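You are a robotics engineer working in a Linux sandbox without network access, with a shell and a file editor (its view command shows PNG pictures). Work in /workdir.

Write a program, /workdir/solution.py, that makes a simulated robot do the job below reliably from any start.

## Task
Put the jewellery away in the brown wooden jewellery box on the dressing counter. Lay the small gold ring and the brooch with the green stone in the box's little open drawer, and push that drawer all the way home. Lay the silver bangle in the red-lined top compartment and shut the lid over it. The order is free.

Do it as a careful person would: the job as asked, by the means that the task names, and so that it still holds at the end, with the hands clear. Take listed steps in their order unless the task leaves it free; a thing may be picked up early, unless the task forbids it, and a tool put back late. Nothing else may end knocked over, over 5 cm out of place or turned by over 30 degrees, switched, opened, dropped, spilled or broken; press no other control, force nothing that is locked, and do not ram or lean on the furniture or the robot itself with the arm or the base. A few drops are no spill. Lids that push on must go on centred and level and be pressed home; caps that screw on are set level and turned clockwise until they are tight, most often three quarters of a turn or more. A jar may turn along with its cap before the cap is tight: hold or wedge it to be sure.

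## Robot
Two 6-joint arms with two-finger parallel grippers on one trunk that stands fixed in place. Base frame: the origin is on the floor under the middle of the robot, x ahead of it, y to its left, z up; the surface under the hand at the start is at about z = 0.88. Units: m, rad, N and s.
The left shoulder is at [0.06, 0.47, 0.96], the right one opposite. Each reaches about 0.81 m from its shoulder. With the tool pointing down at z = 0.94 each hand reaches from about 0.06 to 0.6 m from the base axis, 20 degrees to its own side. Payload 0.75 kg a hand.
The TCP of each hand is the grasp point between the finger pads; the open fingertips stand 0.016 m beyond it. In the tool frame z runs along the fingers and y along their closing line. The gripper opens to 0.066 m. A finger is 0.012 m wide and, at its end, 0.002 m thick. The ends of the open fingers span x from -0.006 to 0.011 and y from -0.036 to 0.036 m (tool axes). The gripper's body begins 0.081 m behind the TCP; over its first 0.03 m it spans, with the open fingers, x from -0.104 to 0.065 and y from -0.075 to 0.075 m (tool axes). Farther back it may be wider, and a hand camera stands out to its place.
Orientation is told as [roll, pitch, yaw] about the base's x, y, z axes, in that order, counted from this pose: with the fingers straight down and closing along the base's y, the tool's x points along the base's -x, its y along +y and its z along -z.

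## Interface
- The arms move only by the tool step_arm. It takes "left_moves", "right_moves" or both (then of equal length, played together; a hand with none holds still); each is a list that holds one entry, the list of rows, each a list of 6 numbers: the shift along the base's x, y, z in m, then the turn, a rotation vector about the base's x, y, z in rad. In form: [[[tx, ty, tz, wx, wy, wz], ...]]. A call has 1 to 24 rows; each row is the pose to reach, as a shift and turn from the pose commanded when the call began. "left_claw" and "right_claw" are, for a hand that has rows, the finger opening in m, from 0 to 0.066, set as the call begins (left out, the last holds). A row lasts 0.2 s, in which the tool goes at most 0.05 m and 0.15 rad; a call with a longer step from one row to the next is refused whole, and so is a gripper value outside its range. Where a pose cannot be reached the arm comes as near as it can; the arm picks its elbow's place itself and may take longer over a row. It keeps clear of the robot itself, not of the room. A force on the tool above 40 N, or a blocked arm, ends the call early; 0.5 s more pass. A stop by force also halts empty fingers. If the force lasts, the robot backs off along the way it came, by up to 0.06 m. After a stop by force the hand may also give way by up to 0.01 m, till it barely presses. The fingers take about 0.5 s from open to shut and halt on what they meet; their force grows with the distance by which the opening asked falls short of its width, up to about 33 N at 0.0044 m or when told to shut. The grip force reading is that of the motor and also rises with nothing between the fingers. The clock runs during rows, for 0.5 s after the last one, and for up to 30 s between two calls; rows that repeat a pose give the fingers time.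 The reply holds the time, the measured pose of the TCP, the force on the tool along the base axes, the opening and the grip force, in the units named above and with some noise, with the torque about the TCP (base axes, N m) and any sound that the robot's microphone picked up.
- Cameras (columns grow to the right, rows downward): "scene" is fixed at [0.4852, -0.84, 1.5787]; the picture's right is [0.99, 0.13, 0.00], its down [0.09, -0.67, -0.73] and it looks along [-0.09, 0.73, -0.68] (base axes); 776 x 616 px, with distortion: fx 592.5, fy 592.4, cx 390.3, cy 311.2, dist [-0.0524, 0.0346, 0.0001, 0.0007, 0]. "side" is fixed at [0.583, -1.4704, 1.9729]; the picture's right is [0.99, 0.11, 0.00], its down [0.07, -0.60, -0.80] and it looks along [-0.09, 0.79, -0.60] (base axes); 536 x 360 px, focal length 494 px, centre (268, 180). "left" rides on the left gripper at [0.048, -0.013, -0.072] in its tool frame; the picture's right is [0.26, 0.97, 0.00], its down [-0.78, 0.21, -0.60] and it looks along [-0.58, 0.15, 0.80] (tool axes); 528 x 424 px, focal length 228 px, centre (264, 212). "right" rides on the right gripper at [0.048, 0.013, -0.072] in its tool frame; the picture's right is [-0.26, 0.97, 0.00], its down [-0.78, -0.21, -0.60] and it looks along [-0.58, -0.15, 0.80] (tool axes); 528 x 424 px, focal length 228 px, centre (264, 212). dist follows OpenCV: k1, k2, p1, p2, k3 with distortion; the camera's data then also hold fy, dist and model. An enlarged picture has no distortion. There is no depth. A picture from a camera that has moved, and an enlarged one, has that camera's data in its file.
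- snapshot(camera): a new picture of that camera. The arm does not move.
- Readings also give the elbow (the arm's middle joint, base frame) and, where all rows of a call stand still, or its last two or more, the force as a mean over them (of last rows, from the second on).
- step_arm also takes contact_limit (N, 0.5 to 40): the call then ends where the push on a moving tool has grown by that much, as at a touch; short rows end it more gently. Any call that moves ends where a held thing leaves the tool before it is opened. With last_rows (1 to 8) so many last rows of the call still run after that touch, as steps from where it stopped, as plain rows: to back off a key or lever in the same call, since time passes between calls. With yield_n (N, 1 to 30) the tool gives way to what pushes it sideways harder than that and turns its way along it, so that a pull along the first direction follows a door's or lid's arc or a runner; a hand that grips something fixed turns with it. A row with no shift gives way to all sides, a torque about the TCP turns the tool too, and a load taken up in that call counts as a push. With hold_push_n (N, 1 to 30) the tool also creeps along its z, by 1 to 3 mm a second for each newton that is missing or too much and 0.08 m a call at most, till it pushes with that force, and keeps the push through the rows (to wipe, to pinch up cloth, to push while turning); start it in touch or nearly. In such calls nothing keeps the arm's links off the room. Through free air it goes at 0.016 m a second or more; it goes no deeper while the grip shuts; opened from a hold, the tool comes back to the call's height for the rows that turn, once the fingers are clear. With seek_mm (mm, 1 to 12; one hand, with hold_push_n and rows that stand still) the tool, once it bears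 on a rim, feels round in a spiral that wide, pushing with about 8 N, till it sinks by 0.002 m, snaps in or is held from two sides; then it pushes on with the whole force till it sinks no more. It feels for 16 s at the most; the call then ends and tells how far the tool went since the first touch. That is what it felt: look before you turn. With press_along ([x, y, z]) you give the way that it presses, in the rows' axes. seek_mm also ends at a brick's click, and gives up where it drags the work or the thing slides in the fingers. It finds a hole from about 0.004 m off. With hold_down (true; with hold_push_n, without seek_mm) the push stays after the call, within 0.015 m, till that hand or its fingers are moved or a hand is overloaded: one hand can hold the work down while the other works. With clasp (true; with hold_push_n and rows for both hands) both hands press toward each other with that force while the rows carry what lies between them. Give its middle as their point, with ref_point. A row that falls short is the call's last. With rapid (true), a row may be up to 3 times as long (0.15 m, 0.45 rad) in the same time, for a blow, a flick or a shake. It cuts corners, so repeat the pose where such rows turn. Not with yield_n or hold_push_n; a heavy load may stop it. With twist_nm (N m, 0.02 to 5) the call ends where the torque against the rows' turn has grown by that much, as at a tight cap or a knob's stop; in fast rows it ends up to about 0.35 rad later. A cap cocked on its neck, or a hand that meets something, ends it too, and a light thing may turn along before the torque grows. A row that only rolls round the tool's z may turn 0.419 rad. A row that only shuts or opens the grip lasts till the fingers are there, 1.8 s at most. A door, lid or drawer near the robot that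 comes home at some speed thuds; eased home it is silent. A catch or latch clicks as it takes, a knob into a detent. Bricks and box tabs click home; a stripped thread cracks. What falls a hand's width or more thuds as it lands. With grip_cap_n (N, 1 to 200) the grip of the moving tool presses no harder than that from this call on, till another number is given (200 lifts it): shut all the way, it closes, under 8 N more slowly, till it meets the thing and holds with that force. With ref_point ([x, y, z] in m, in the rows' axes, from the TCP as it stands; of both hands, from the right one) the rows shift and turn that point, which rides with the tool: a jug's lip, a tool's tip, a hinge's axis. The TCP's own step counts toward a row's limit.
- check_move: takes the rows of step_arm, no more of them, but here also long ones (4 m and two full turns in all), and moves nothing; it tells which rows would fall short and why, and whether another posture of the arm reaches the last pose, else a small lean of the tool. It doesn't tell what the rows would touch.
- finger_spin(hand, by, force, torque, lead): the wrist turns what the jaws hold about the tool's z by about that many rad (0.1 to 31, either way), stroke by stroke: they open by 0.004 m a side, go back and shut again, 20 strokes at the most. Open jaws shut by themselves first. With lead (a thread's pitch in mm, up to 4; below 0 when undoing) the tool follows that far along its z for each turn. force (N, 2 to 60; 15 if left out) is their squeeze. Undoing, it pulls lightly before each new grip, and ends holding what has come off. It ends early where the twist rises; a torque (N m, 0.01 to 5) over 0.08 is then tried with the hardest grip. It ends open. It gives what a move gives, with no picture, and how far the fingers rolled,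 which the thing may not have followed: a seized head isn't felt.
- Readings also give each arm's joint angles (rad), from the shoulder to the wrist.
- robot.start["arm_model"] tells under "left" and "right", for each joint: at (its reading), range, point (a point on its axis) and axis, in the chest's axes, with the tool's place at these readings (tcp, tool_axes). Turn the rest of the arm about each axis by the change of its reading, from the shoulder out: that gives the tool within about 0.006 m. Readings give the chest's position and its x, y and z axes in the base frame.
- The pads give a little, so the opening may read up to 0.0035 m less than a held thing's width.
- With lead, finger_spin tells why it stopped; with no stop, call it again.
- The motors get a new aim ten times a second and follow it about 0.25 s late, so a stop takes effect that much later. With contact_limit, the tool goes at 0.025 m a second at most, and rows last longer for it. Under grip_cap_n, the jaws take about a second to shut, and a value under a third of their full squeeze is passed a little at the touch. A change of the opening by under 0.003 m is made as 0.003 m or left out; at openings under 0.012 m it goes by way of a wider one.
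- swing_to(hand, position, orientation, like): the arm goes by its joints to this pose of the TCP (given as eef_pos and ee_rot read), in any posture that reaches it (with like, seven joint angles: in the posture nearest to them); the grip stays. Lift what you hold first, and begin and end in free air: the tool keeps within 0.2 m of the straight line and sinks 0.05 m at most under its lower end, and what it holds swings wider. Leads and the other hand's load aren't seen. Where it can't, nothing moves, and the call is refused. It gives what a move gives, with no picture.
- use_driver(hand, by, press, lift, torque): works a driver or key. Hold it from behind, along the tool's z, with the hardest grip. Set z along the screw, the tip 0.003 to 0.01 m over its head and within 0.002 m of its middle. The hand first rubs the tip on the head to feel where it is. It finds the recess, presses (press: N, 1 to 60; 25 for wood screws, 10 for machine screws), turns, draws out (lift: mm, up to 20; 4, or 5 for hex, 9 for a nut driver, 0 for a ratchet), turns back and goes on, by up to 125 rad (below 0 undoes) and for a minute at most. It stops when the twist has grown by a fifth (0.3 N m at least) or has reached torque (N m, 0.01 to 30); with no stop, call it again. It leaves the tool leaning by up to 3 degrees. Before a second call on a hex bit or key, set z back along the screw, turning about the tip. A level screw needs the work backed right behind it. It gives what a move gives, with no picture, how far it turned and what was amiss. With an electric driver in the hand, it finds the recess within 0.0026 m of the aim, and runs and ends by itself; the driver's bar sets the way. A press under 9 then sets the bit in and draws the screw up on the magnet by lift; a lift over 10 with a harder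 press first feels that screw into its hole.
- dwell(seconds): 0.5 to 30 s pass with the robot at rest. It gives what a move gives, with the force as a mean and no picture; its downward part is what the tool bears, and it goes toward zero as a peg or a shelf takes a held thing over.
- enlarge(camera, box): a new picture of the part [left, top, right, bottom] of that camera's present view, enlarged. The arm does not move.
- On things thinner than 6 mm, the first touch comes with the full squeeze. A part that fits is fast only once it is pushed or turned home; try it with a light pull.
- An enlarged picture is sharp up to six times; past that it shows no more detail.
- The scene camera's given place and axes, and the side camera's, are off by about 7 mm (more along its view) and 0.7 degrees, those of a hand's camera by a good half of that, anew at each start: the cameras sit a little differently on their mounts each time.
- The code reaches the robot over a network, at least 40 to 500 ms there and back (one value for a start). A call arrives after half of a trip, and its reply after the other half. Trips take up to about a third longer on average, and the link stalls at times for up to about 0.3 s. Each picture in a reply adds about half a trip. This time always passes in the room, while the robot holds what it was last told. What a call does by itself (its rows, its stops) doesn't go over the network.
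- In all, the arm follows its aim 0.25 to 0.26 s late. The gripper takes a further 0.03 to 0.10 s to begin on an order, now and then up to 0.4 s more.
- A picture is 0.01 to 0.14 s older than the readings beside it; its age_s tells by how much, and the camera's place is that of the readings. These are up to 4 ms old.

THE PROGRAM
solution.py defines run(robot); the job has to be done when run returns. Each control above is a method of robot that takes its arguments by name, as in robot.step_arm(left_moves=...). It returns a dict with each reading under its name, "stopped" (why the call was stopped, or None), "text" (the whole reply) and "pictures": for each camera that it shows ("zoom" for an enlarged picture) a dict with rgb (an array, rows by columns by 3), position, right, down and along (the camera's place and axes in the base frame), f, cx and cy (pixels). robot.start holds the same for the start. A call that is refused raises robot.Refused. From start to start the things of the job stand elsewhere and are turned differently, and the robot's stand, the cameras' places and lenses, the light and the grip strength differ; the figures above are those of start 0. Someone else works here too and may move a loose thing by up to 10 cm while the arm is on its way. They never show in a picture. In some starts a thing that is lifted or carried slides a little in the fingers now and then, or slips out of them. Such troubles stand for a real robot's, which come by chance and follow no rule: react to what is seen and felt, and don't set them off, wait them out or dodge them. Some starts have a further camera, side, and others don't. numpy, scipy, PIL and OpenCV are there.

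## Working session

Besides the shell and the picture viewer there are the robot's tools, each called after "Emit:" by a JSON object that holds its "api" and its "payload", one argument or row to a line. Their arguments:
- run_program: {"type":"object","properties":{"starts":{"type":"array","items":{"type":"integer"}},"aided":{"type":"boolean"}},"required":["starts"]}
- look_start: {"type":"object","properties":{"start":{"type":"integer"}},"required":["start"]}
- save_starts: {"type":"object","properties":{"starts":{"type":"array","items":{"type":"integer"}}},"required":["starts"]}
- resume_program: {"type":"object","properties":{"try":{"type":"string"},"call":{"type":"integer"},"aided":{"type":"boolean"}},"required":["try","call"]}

Start 0 reads:
clock: 0.0
left_eef_pos: [0.3006, 0.4704, 1.1579]
left_ee_rot: [0.0, 0.007, -0.002]
left_contact_force: [-0.6, -0.1, 0.2]
left_torque: [-0.02, -0.02, 0.0]
left_gripper_width: 0.066
left_finger_force: 0.1
left_joint angles: [-0.002, -0.335, 0.0, 1.585, 0.0, 1.901, -0.003]
left_elbow: [0.0179, 0.4701, 1.2631]
right_eef_pos: [0.2769, -0.2205, 1.1562]
right_ee_rot: [-0.007, 0.009, 0.002]
right_contact_force: [0.4, 0.8, 0.4]
right_torque: [-0.01, -0.04, 0.02]
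right_gripper_width: 0.066
right_finger_force: 0.2
right_joint angles: [0.853, -0.038, 0.0, 1.292, 0.003, 1.901, 0.852]
right_elbow: [0.0911, -0.434, 1.2621]
chest position: [-0.0, 0.0, 0.96]
chest axes: [[1.0, -0.0004, 0.0], [0.0004, 1.0, 0.0], [0.0, 0.0, 1.0]]
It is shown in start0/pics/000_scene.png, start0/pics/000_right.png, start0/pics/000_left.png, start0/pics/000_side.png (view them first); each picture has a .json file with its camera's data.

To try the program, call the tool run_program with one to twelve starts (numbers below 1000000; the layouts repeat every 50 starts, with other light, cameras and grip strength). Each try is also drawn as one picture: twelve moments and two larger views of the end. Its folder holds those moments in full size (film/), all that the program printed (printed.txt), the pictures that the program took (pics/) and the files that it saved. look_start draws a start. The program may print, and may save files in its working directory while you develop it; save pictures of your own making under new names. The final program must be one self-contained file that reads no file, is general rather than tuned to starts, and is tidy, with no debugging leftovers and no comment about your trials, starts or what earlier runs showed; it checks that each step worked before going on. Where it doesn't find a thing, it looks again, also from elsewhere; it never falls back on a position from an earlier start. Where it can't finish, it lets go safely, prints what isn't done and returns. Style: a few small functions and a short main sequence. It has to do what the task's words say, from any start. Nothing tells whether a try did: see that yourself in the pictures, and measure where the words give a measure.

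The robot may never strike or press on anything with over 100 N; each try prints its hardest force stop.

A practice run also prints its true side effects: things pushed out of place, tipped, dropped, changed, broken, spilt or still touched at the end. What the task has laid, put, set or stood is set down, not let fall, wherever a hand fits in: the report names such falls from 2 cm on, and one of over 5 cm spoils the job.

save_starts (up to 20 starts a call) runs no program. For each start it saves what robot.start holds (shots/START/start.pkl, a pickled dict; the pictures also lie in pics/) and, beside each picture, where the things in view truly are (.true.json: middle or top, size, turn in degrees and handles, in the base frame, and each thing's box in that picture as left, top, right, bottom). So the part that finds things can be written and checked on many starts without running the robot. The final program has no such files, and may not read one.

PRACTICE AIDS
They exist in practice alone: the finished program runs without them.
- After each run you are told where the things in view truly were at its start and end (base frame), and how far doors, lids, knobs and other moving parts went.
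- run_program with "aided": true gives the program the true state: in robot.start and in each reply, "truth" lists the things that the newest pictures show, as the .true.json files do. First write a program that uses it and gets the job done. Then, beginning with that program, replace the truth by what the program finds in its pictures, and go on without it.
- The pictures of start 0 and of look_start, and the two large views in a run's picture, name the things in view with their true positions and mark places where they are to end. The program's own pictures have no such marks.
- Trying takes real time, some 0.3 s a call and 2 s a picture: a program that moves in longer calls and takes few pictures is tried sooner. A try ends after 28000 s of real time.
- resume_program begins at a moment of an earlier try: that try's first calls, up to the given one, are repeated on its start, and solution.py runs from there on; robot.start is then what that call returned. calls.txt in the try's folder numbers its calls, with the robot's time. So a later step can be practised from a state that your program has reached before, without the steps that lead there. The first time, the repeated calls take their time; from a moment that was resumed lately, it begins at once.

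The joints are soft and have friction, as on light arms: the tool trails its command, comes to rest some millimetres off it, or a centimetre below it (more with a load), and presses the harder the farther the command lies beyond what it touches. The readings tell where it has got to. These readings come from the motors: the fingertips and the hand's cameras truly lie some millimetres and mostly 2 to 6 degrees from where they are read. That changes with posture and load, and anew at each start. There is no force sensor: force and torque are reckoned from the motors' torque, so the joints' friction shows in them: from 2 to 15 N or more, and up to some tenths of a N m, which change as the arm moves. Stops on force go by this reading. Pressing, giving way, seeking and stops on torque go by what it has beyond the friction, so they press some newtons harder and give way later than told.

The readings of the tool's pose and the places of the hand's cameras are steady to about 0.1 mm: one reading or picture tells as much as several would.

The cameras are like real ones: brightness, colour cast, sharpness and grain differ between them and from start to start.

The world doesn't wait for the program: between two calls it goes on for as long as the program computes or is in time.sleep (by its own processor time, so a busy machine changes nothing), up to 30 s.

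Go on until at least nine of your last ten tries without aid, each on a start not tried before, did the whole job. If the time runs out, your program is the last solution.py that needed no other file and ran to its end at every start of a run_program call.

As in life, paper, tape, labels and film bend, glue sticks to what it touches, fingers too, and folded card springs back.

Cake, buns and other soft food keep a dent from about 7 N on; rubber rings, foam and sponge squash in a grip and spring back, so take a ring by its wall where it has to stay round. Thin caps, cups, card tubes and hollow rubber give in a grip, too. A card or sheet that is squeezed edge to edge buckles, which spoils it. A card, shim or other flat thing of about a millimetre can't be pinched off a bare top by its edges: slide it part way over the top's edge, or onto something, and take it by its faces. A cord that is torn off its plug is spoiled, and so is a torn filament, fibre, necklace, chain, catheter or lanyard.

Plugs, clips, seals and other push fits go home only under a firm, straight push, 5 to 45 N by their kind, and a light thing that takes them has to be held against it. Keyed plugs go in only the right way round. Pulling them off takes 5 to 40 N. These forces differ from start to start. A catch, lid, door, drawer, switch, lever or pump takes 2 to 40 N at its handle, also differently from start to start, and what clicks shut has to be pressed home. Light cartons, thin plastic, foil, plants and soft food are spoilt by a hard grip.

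```bash
cd /workdir; ls -laR . | head -50; for f in start0/pics/*.json; do echo $f; cat $f; echo; done; nproc; free -g; python3 -c "import cv2, scipy, numpy; print(cv2.__version__, scipy.__version__, numpy.__version__)"
```

```text
.:
total 16
drwxr-xr-x  4 agent agent 4096 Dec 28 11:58 .
drwxr-xr-x 22 root  root  4096 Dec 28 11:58 ..
drwxr-xr-x  2 agent agent 4096 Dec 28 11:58 pics
drwxr-xr-x  3 agent agent 4096 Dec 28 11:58 start0

./pics:
total 8
drwxr-xr-x 2 agent agent 4096 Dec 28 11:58 .
drwxr-xr-x 4 agent agent 4096 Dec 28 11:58 ..

./start0:
total 12
drwxr-xr-x 3 agent agent 4096 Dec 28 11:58 .
drwxr-xr-x 4 agent agent 4096 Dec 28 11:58 ..
drwxr-xr-x 2 agent agent 4096 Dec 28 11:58 pics

./start0/pics:
total 1640
drwxr-xr-x 2 agent agent   4096 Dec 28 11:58 .
drwxr-xr-x 3 agent agent   4096 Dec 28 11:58 ..
-rw-r--r-- 1 agent agent    196 Jan  1  1970 000_left.json
-rw-r--r-- 1 agent agent 276536 Jan  1  1970 000_left.png
-rw-r--r-- 1 agent agent    201 Jan  1  1970 000_right.json
-rw-r--r-- 1 agent agent 346832 Jan  1  1970 000_right.png
-rw-r--r-- 1 agent agent    271 Jan  1  1970 000_scene.json
-rw-r--r-- 1 agent agent 705401 Jan  1  1970 000_scene.png
-rw-r--r-- 1 agent agent    196 Jan  1  1970 000_side.json
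-rw-r--r-- 1 agent agent 317432 Jan  1  1970 000_side.png
start0/pics/000_left.json
{"position": [0.2529, 0.458, 1.2312], "right": [-0.2549, 0.967, 0.0031], "down": [0.7802, 0.2038, 0.5914], "along": [0.5712, 0.1532, -0.8063], "f": 228.4, "cx": 264.0, "cy": 212.0, "age_s": 0.099}
start0/pics/000_right.json
{"position": [0.2288, -0.2076, 1.2294], "right": [0.2553, 0.9668, -0.0071], "down": [0.7807, -0.2017, 0.5915], "along": [0.5705, -0.1565, -0.8063], "f": 228.4, "cx": 264.0, "cy": 212.0, "age_s": 0.108}
start0/pics/000_scene.json
{"position": [0.4852, -0.84, 1.5787], "right": [0.992, 0.1264, 0.0], "down": [0.086, -0.6747, -0.7331], "along": [-0.0926, 0.7272, -0.6801], "f": 592.5, "cx": 390.3, "cy": 311.2, "fy": 592.4, "dist": [-0.0524, 0.0346, 0.0001, 0.0007, 0], "model": "radial", "age_s": 0.12}
start0/pics/000_side.json
{"position": [0.583, -1.4704, 1.9729], "right": [0.9934, 0.1144, 0.0], "down": [0.069, -0.5991, -0.7977], "along": [-0.0912, 0.7924, -0.6031], "f": 494.5, "cx": 268.0, "cy": 180.0, "age_s": 0.126}
2
               total        used        free      shared  buff/cache   available
Mem:               3           0           3           0           0           3
Swap:              0           0           0
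4.12.0 1.16.1 2.3.5
```

View /workdir/start0/pics/000_scene.png

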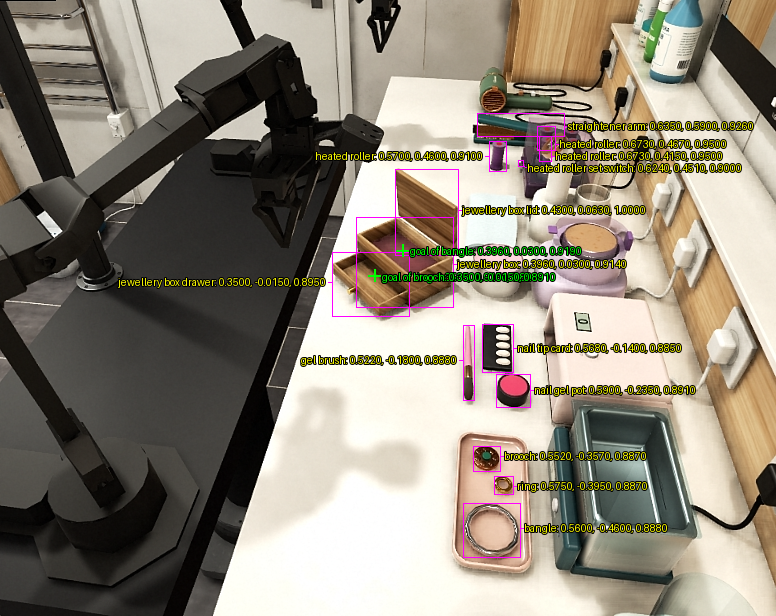

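View /workdir/start0/pics/000_right.png

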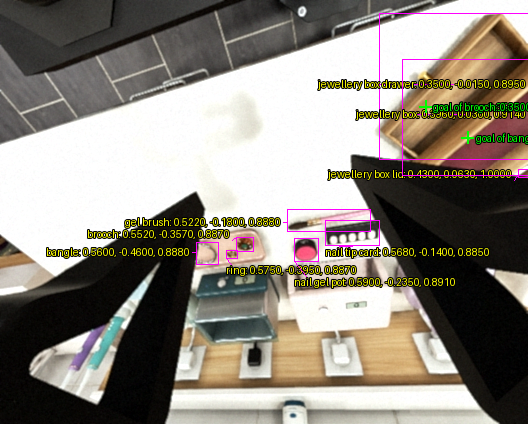

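View /workdir/start0/pics/000_left.png

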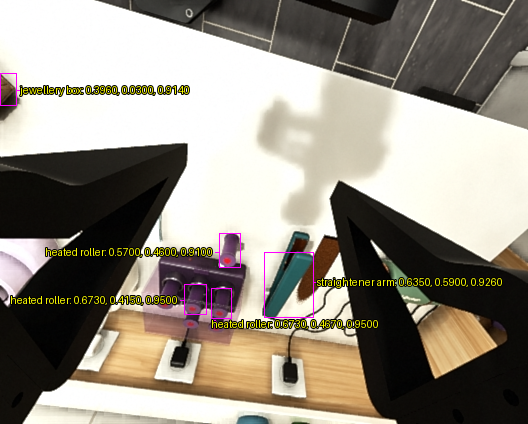

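View /workdir/start0/pics/000_side.png

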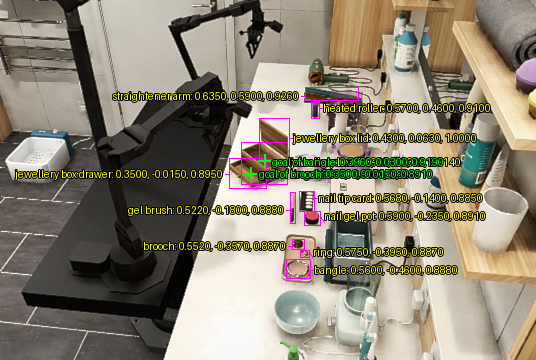

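Emit:
{"api": "save_starts", "payload": {
  "starts": [0,1,2,3,4,5,6,7,8,9,10,11,12,13,14,15,16,17,18,19]
}}

```text
shots/0: start.pkl, pics/000_scene.true.json, pics/000_right.true.json, pics/000_left.true.json, pics/000_side.true.json
shots/1: start.pkl, pics/000_scene.true.json, pics/000_right.true.json, pics/000_left.true.json, pics/000_side.true.json
shots/2: start.pkl, pics/000_scene.true.json, pics/000_right.true.json, pics/000_left.true.json, pics/000_side.true.json
shots/3: start.pkl, pics/000_scene.true.json, pics/000_right.true.json, pics/000_left.true.json, pics/000_side.true.json
shots/4: start.pkl, pics/000_scene.true.json, pics/000_right.true.json, pics/000_left.true.json, pics/000_side.true.json
shots/5: start.pkl, pics/000_scene.true.json, pics/000_right.true.json, pics/000_left.true.json, pics/000_side.true.json
shots/6: start.pkl, pics/000_scene.true.json, pics/000_right.true.json, pics/000_left.true.json, pics/000_side.true.json
shots/7: start.pkl, pics/000_scene.true.json, pics/000_right.true.json, pics/000_left.true.json, pics/000_side.true.json
shots/8: start.pkl, pics/000_scene.true.json, pics/000_right.true.json, pics/000_left.true.json, pics/000_side.true.json
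shots/9: start.pkl, pics/000_scene.true.json, pics/000_right.true.json, pics/000_left.true.json, pics/000_side.true.json
shots/10: start.pkl, pics/000_scene.true.json, pics/000_right.true.json, pics/000_left.true.json, pics/000_side.true.json
shots/11: start.pkl, pics/000_scene.true.json, pics/000_right.true.json, pics/000_left.true.json, pics/000_side.true.json
shots/12: start.pkl, pics/000_scene.true.json, pics/000_right.true.json, pics/000_left.true.json, pics/000_side.true.json
shots/13: start.pkl, pics/000_scene.true.json, pics/000_right.true.json, pics/000_left.true.json, pics/000_side.true.json
shots/14: start.pkl, pics/000_scene.true.json, pics/000_right.true.json, pics/000_left.true.json, pics/000_side.true.json
shots/15: start.pkl, pics/000_scene.true.json, pics/000_right.true.json, pics/000_left.true.json, pics/000_side.true.json
shots/16: start.pkl, pics/000_scene.true.json, pics/000_right.true.json, pics/000_left.true.json, pics/000_side.true.json
shots/17: start.pkl, pics/000_scene.true.json, pics/000_right.true.json, pics/000_left.true.json, pics/000_side.true.json
shots/18: start.pkl, pics/000_scene.true.json, pics/000_right.true.json, pics/000_left.true.json, pics/000_side.true.json
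shots/19: start.pkl, pics/000_scene.true.json, pics/000_right.true.json, pics/000_left.true.json, pics/000_side.true.json
```

```bash
cd /workdir; ls -R shots/0 shots/1; cat shots/0/pics/000_scene.true.json; echo; python3 -c "
import pickle
d=pickle.load(open('shots/0/start.pkl','rb'))
for k,v in d.items():
    if k=='pictures':
        for c,p in v.items(): print(c,{a:(b if a!='rgb' else b.shape) for a,b in p.items()})
    else: print(k,':',v)
"
```

```text
shots/0:
pics
start.pkl

shots/0/pics:
000_left.json
000_left.png
000_left.true.json
000_right.json
000_right.png
000_right.true.json
000_scene.json
000_scene.png
000_scene.true.json
000_side.json
000_side.png
000_side.true.json

shots/1:
pics
start.pkl

shots/1/pics:
000_left.json
000_left.png
000_left.true.json
000_right.json
000_right.png
000_right.true.json
000_scene.json
000_scene.png
000_scene.true.json
000_side.json
000_side.png
000_side.true.json
{"time_s": 0.0, "things": [{"name": "ring", "centre": [0.575, -0.395, 0.887], "size": [0.025, 0.025, 0.006], "yaw": 180.0, "tilt": 0, "foot_top_z": [0.884, 0.89], "box": [494, 476, 513, 494]}, {"name": "jewel box drawer", "top": [0.35, -0.015, 0.891], "size": [0.136, 0.08], "yaw": -46.0}, {"name": "brooch", "centre": [0.552, -0.357, 0.887], "size": [0.036, 0.034, 0.006], "yaw": -160.0, "tilt": 0, "foot_top_z": [0.884, 0.89], "box": [473, 446, 500, 471]}, {"name": "jewellery box drawer", "centre": [0.35, -0.015, 0.895], "handles": [[0.313, -0.051, 0.9]], "moves": "slides", "axis": [-0.72, -0.7, 0.0], "now": 0.06, "shut_open": [0.0, 0.06], "box": [332, 252, 409, 316]}, {"name": "bangle", "centre": [0.56, -0.46, 0.888], "size": [0.073, 0.074, 0.011], "yaw": 180.0, "tilt": 0, "foot_top_z": [0.882, 0.894], "box": [463, 503, 520, 557]}, {"name": "jewel box", "top": [0.396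, 0.03, 0.919], "size": [0.148, 0.084], "yaw": -46.0}, {"name": "jewellery box lid", "centre": [0.43, 0.063, 1.0], "handles": [[0.427, 0.06, 1.049]], "moves": "turns", "axis": [-0.7, 0.72, 0.0], "pivot": [0.43, 0.063, 0.949], "now": 85.0, "shut_open": [0.0, 85.0], "box": [395, 169, 458, 255]}, {"name": "gel brush", "centre": [0.522, -0.18, 0.888], "size": [0.016, 0.16, 0.016], "yaw": -178.0, "tilt": 0, "foot_top_z": [0.88, 0.896], "box": [463, 325, 474, 400]}, {"name": "heated roller", "centre": [0.57, 0.46, 0.91], "size": [0.032, 0.032, 0.061], "yaw": 180.0, "tilt": 0, "foot_top_z": [0.88, 0.941], "box": [489, 141, 506, 171]}, {"name": "jewellery box", "centre": [0.396, 0.03, 0.914], "size": [0.16, 0.096, 0.068], "yaw": -46.0, "tilt": 0, "foot_top_z": [0.88, 0.948], "box": [356, 217, 453, 307]}, {"name": "nail tip card", "centre": [0.568, -0.14, 0.885], "size": [0.1, 0.046, 0.011], "yaw": -90.0, "tilt": 0, "foot_top_z": [0.88, 0.891], "box": [482, 324, 513, 372]}, {"name": "nail gel pot", "centre": [0.59, -0.235, 0.891], "size": [0.048, 0.046, 0.022], "yaw": 180.0, "tilt": 0, "foot_top_z": [0.88, 0.902], "box": [496, 374, 530, 407]}, {"name": "heated roller set switch", "centre": [0.624, 0.451, 0.9], "handles": [[0.623, 0.451, 0.9]], "moves": "slides", "axis": [0.0, -1.0, 0.0], "now": -0.0, "shut_open": [0.0, 0.012], "box": [518, 160, 523, 166]}, {"name": "straightener arm", "centre": [0.635, 0.59, 0.926], "handles": [[0.628, 0.59, 0.934]], "moves": "turns", "axis": [0.0, -1.0, 0.0], "pivot": [0.768, 0.59, 0.899], "now": -0.0, "shut_open": [0.0, 8.0], "box": [477, 113, 564, 136]}, {"name": "heated roller", "centre": [0.673, 0.467, 0.95], "size": [0.032, 0.032, 0.061], "yaw": 180.0, "tilt": 0, "foot_top_z": [0.92, 0.981], "box": [537, 126, 555, 150]}, {"name": "heated roller",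 "centre": [0.673, 0.415, 0.95], "size": [0.032, 0.032, 0.061], "yaw": 180.0, "tilt": 0, "foot_top_z": [0.92, 0.981], "box": [539, 136, 551, 161]}]}
stopped : None
text : clock: 0.0
left_eef_pos: [0.3006, 0.4704, 1.1579]
left_ee_rot: [0.0, 0.007, -0.002]
left_contact_force: [-0.6, -0.1, 0.2]
left_torque: [-0.02, -0.02, 0.0]
left_gripper_width: 0.066
left_finger_force: 0.1
left_joint angles: [-0.002, -0.335, 0.0, 1.585, 0.0, 1.901, -0.003]
left_elbow: [0.0179, 0.4701, 1.2631]
right_eef_pos: [0.2769, -0.2205, 1.1562]
right_ee_rot: [-0.007, 0.009, 0.002]
right_contact_force: [0.4, 0.8, 0.4]
right_torque: [-0.01, -0.04, 0.02]
right_gripper_width: 0.066
right_finger_force: 0.2
right_joint angles: [0.853, -0.038, 0.0, 1.292, 0.003, 1.901, 0.852]
right_elbow: [0.0911, -0.434, 1.2621]
chest position: [-0.0, 0.0, 0.96]
chest axes: [[1.0, -0.0004, 0.0], [0.0004, 1.0, 0.0], [0.0, 0.0, 1.0]]
clock : 0.0
left_eef_pos : [0.3006, 0.4704, 1.1579]
left_ee_rot : [0.0, 0.007, -0.002]
left_contact_force : [-0.6, -0.1, 0.2]
left_torque : [-0.02, -0.02, 0.0]
left_gripper_width : 0.066
left_finger_force : 0.1
left_joint angles : [-0.002, -0.335, 0.0, 1.585, 0.0, 1.901, -0.003]
left_elbow : [0.0179, 0.4701, 1.2631]
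right_eef_pos : [0.2769, -0.2205, 1.1562]
right_ee_rot : [-0.007, 0.009, 0.002]
right_contact_force : [0.4, 0.8, 0.4]
right_torque : [-0.01, -0.04, 0.02]
right_gripper_width : 0.066
right_finger_force : 0.2
right_joint angles : [0.853, -0.038, 0.0, 1.292, 0.003, 1.901, 0.852]
right_elbow : [0.0911, -0.434, 1.2621]
chest position : [-0.0, 0.0, 0.96]
chest axes : [[1.0, -0.0004, 0.0], [0.0004, 1.0, 0.0], [0.0, 0.0, 1.0]]
scene {'position': array([ 0.4852, -0.84  ,  1.5787]), 'right': array([0.992 , 0.1264, 0.    ]), 'down': array([ 0.086 , -0.6747, -0.7331]), 'along': array([-0.0926,  0.7272, -0.6801]), 'f': 592.5, 'cx': 390.3, 'cy': 311.2, 'fy': 592.4, 'dist': array([-0.0524,  0.0346,  0.0001,  0.0007,  0.    ]), 'model': 'radial', 'age_s': 0.12, 'rgb': (616, 776, 3)}
right {'position': array([ 0.2288, -0.2076,  1.2294]), 'right': array([ 0.2553,  0.9668, -0.0071]), 'down': array([ 0.7807, -0.2017,  0.5915]), 'along': array([ 0.5705, -0.1565, -0.8063]), 'f': 228.4, 'cx': 264.0, 'cy': 212.0, 'age_s': 0.108, 'rgb': (424, 528, 3)}
left {'position': array([0.2529, 0.458 , 1.2312]), 'right': array([-0.2549,  0.967 ,  0.0031]), 'down': array([0.7802, 0.2038, 0.5914]), 'along': array([ 0.5712,  0.1532, -0.8063]), 'f': 228.4, 'cx': 264.0, 'cy': 212.0, 'age_s': 0.099, 'rgb': (424, 528, 3)}
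side {'position': array([ 0.583 , -1.4704,  1.9729]), 'right': array([0.9934, 0.1144, 0.    ]), 'down': array([ 0.069 , -0.5991, -0.7977]), 'along': array([-0.0912,  0.7924, -0.6031]), 'f': 494.5, 'cx': 268.0, 'cy': 180.0, 'age_s': 0.126, 'rgb': (360, 536, 3)}
arm_model : {'left': {'at': [-0.00192, -0.33545, 0.0, 1.58441, -0.00017, 1.90101, -0.00349], 'range': [[-3.05433, 3.05433], [-1.81514, 1.22173], [0.0, 0.0], [0.03491, 3.10669], [-3.05433, 3.05433], [-1.8326, 2.19911], [-3.05433, 3.05433]], 'point': [[0.06, 0.47, -0.0481], [0.06, 0.47, 0.0], [0.06, 0.47, 0.0], [0.0175, 0.4699, 0.3029], [0.2072, 0.4703, 0.3661], [0.3021, 0.4704, 0.3978], [0.3012, 0.4705, 0.293]], 'axis': [[0.0, 0.0, -1.0], [-0.0019, 1.0, 0.0], [0.0, 0.0, 0.0], [-0.0019, 1.0, 0.0], [-0.9487, -0.0018, -0.3163], [-0.0019, 1.0, 0.0002], [0.0084, -0.0001, 1.0]], 'slides': [False, False, False, False, False, False, False], 'tcp': [0.3005, 0.4705, 0.198], 'tool_axes': [[-1.0, 0.0007, 0.0076], [0.0007, 1.0, 0.0001], [-0.0076, 0.0001, -1.0]]}, 'right': {'at': [0.85364, -0.0384, 0.0, 1.29067, 0.00297, 1.90014, 0.85242], 'range': [[-3.05433, 3.05433], [-1.81514, 1.22173], [0.0, 0.0], [0.03491, 3.10669], [-3.05433, 3.05433], [-1.8326, 2.19911], [-3.05433, 3.05433]], 'point': [[0.06, -0.47, -0.048], [0.06, -0.47, 0.0], [0.06, -0.47, 0.0], [0.0915, -0.4338, 0.3021], [0.2164, -0.2907, 0.3647], [0.2788, -0.2191, 0.396], [0.2778, -0.2198, 0.2913]], 'axis': [[0.0, 0.0, 1.0], [-0.7537, 0.6572, 0.0], [0.0, 0.0, 0.0], [-0.7537, 0.6572, 0.0], [0.6242, 0.7158, 0.3131], [-0.7543, 0.6565, 0.0027], [-0.0093, -0.0065, -0.9999]], 'slides': [False, False, False, False, False, False, False], 'tcp': [0.277, -0.2204, 0.1963], 'tool_axes': [[-1.0, -0.0014, 0.0085], [-0.0014, 1.0, -0.0064], [-0.0085, -0.0065, -0.9999]]}}
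```

Emit:
{"api": "save_starts", "payload": {
  "starts": [20,21,22,23,24,25,26,27,28,29,30,31,32,33,34,35,36,37,38,39]
}}

```text
shots/20: start.pkl, pics/000_scene.true.json, pics/000_right.true.json, pics/000_left.true.json, pics/000_side.true.json
shots/21: start.pkl, pics/000_scene.true.json, pics/000_right.true.json, pics/000_left.true.json, pics/000_side.true.json
shots/22: start.pkl, pics/000_scene.true.json, pics/000_right.true.json, pics/000_left.true.json, pics/000_side.true.json
shots/23: start.pkl, pics/000_scene.true.json, pics/000_right.true.json, pics/000_left.true.json, pics/000_side.true.json
shots/24: start.pkl, pics/000_scene.true.json, pics/000_right.true.json, pics/000_left.true.json, pics/000_side.true.json
shots/25: start.pkl, pics/000_scene.true.json, pics/000_right.true.json, pics/000_left.true.json, pics/000_side.true.json
shots/26: start.pkl, pics/000_scene.true.json, pics/000_right.true.json, pics/000_left.true.json, pics/000_side.true.json
shots/27: start.pkl, pics/000_scene.true.json, pics/000_right.true.json, pics/000_left.true.json, pics/000_side.true.json
shots/28: start.pkl, pics/000_scene.true.json, pics/000_right.true.json, pics/000_left.true.json, pics/000_side.true.json
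shots/29: start.pkl, pics/000_scene.true.json, pics/000_right.true.json, pics/000_left.true.json, pics/000_side.true.json
shots/30: start.pkl, pics/000_scene.true.json, pics/000_right.true.json, pics/000_left.true.json, pics/000_side.true.json
shots/31: start.pkl, pics/000_scene.true.json, pics/000_right.true.json, pics/000_left.true.json, pics/000_side.true.json
shots/32: start.pkl, pics/000_scene.true.json, pics/000_right.true.json, pics/000_left.true.json, pics/000_side.true.json
shots/33: start.pkl, pics/000_scene.true.json, pics/000_right.true.json, pics/000_left.true.json, pics/000_side.true.json
shots/34: start.pkl, pics/000_scene.true.json, pics/000_right.true.json, pics/000_left.true.json, pics/000_side.true.json
shots/35: start.pkl, pics/000_scene.true.json, pics/000_right.true.json, pics/000_left.true.json, pics/000_side.true.json
shots/36: start.pkl, pics/000_scene.true.json, pics/000_right.true.json, pics/000_left.true.json, pics/000_side.true.json
shots/37: start.pkl, pics/000_scene.true.json, pics/000_right.true.json, pics/000_left.true.json, pics/000_side.true.json
shots/38: start.pkl, pics/000_scene.true.json, pics/000_right.true.json, pics/000_left.true.json, pics/000_side.true.json
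shots/39: start.pkl, pics/000_scene.true.json, pics/000_right.true.json, pics/000_left.true.json, pics/000_side.true.json
```

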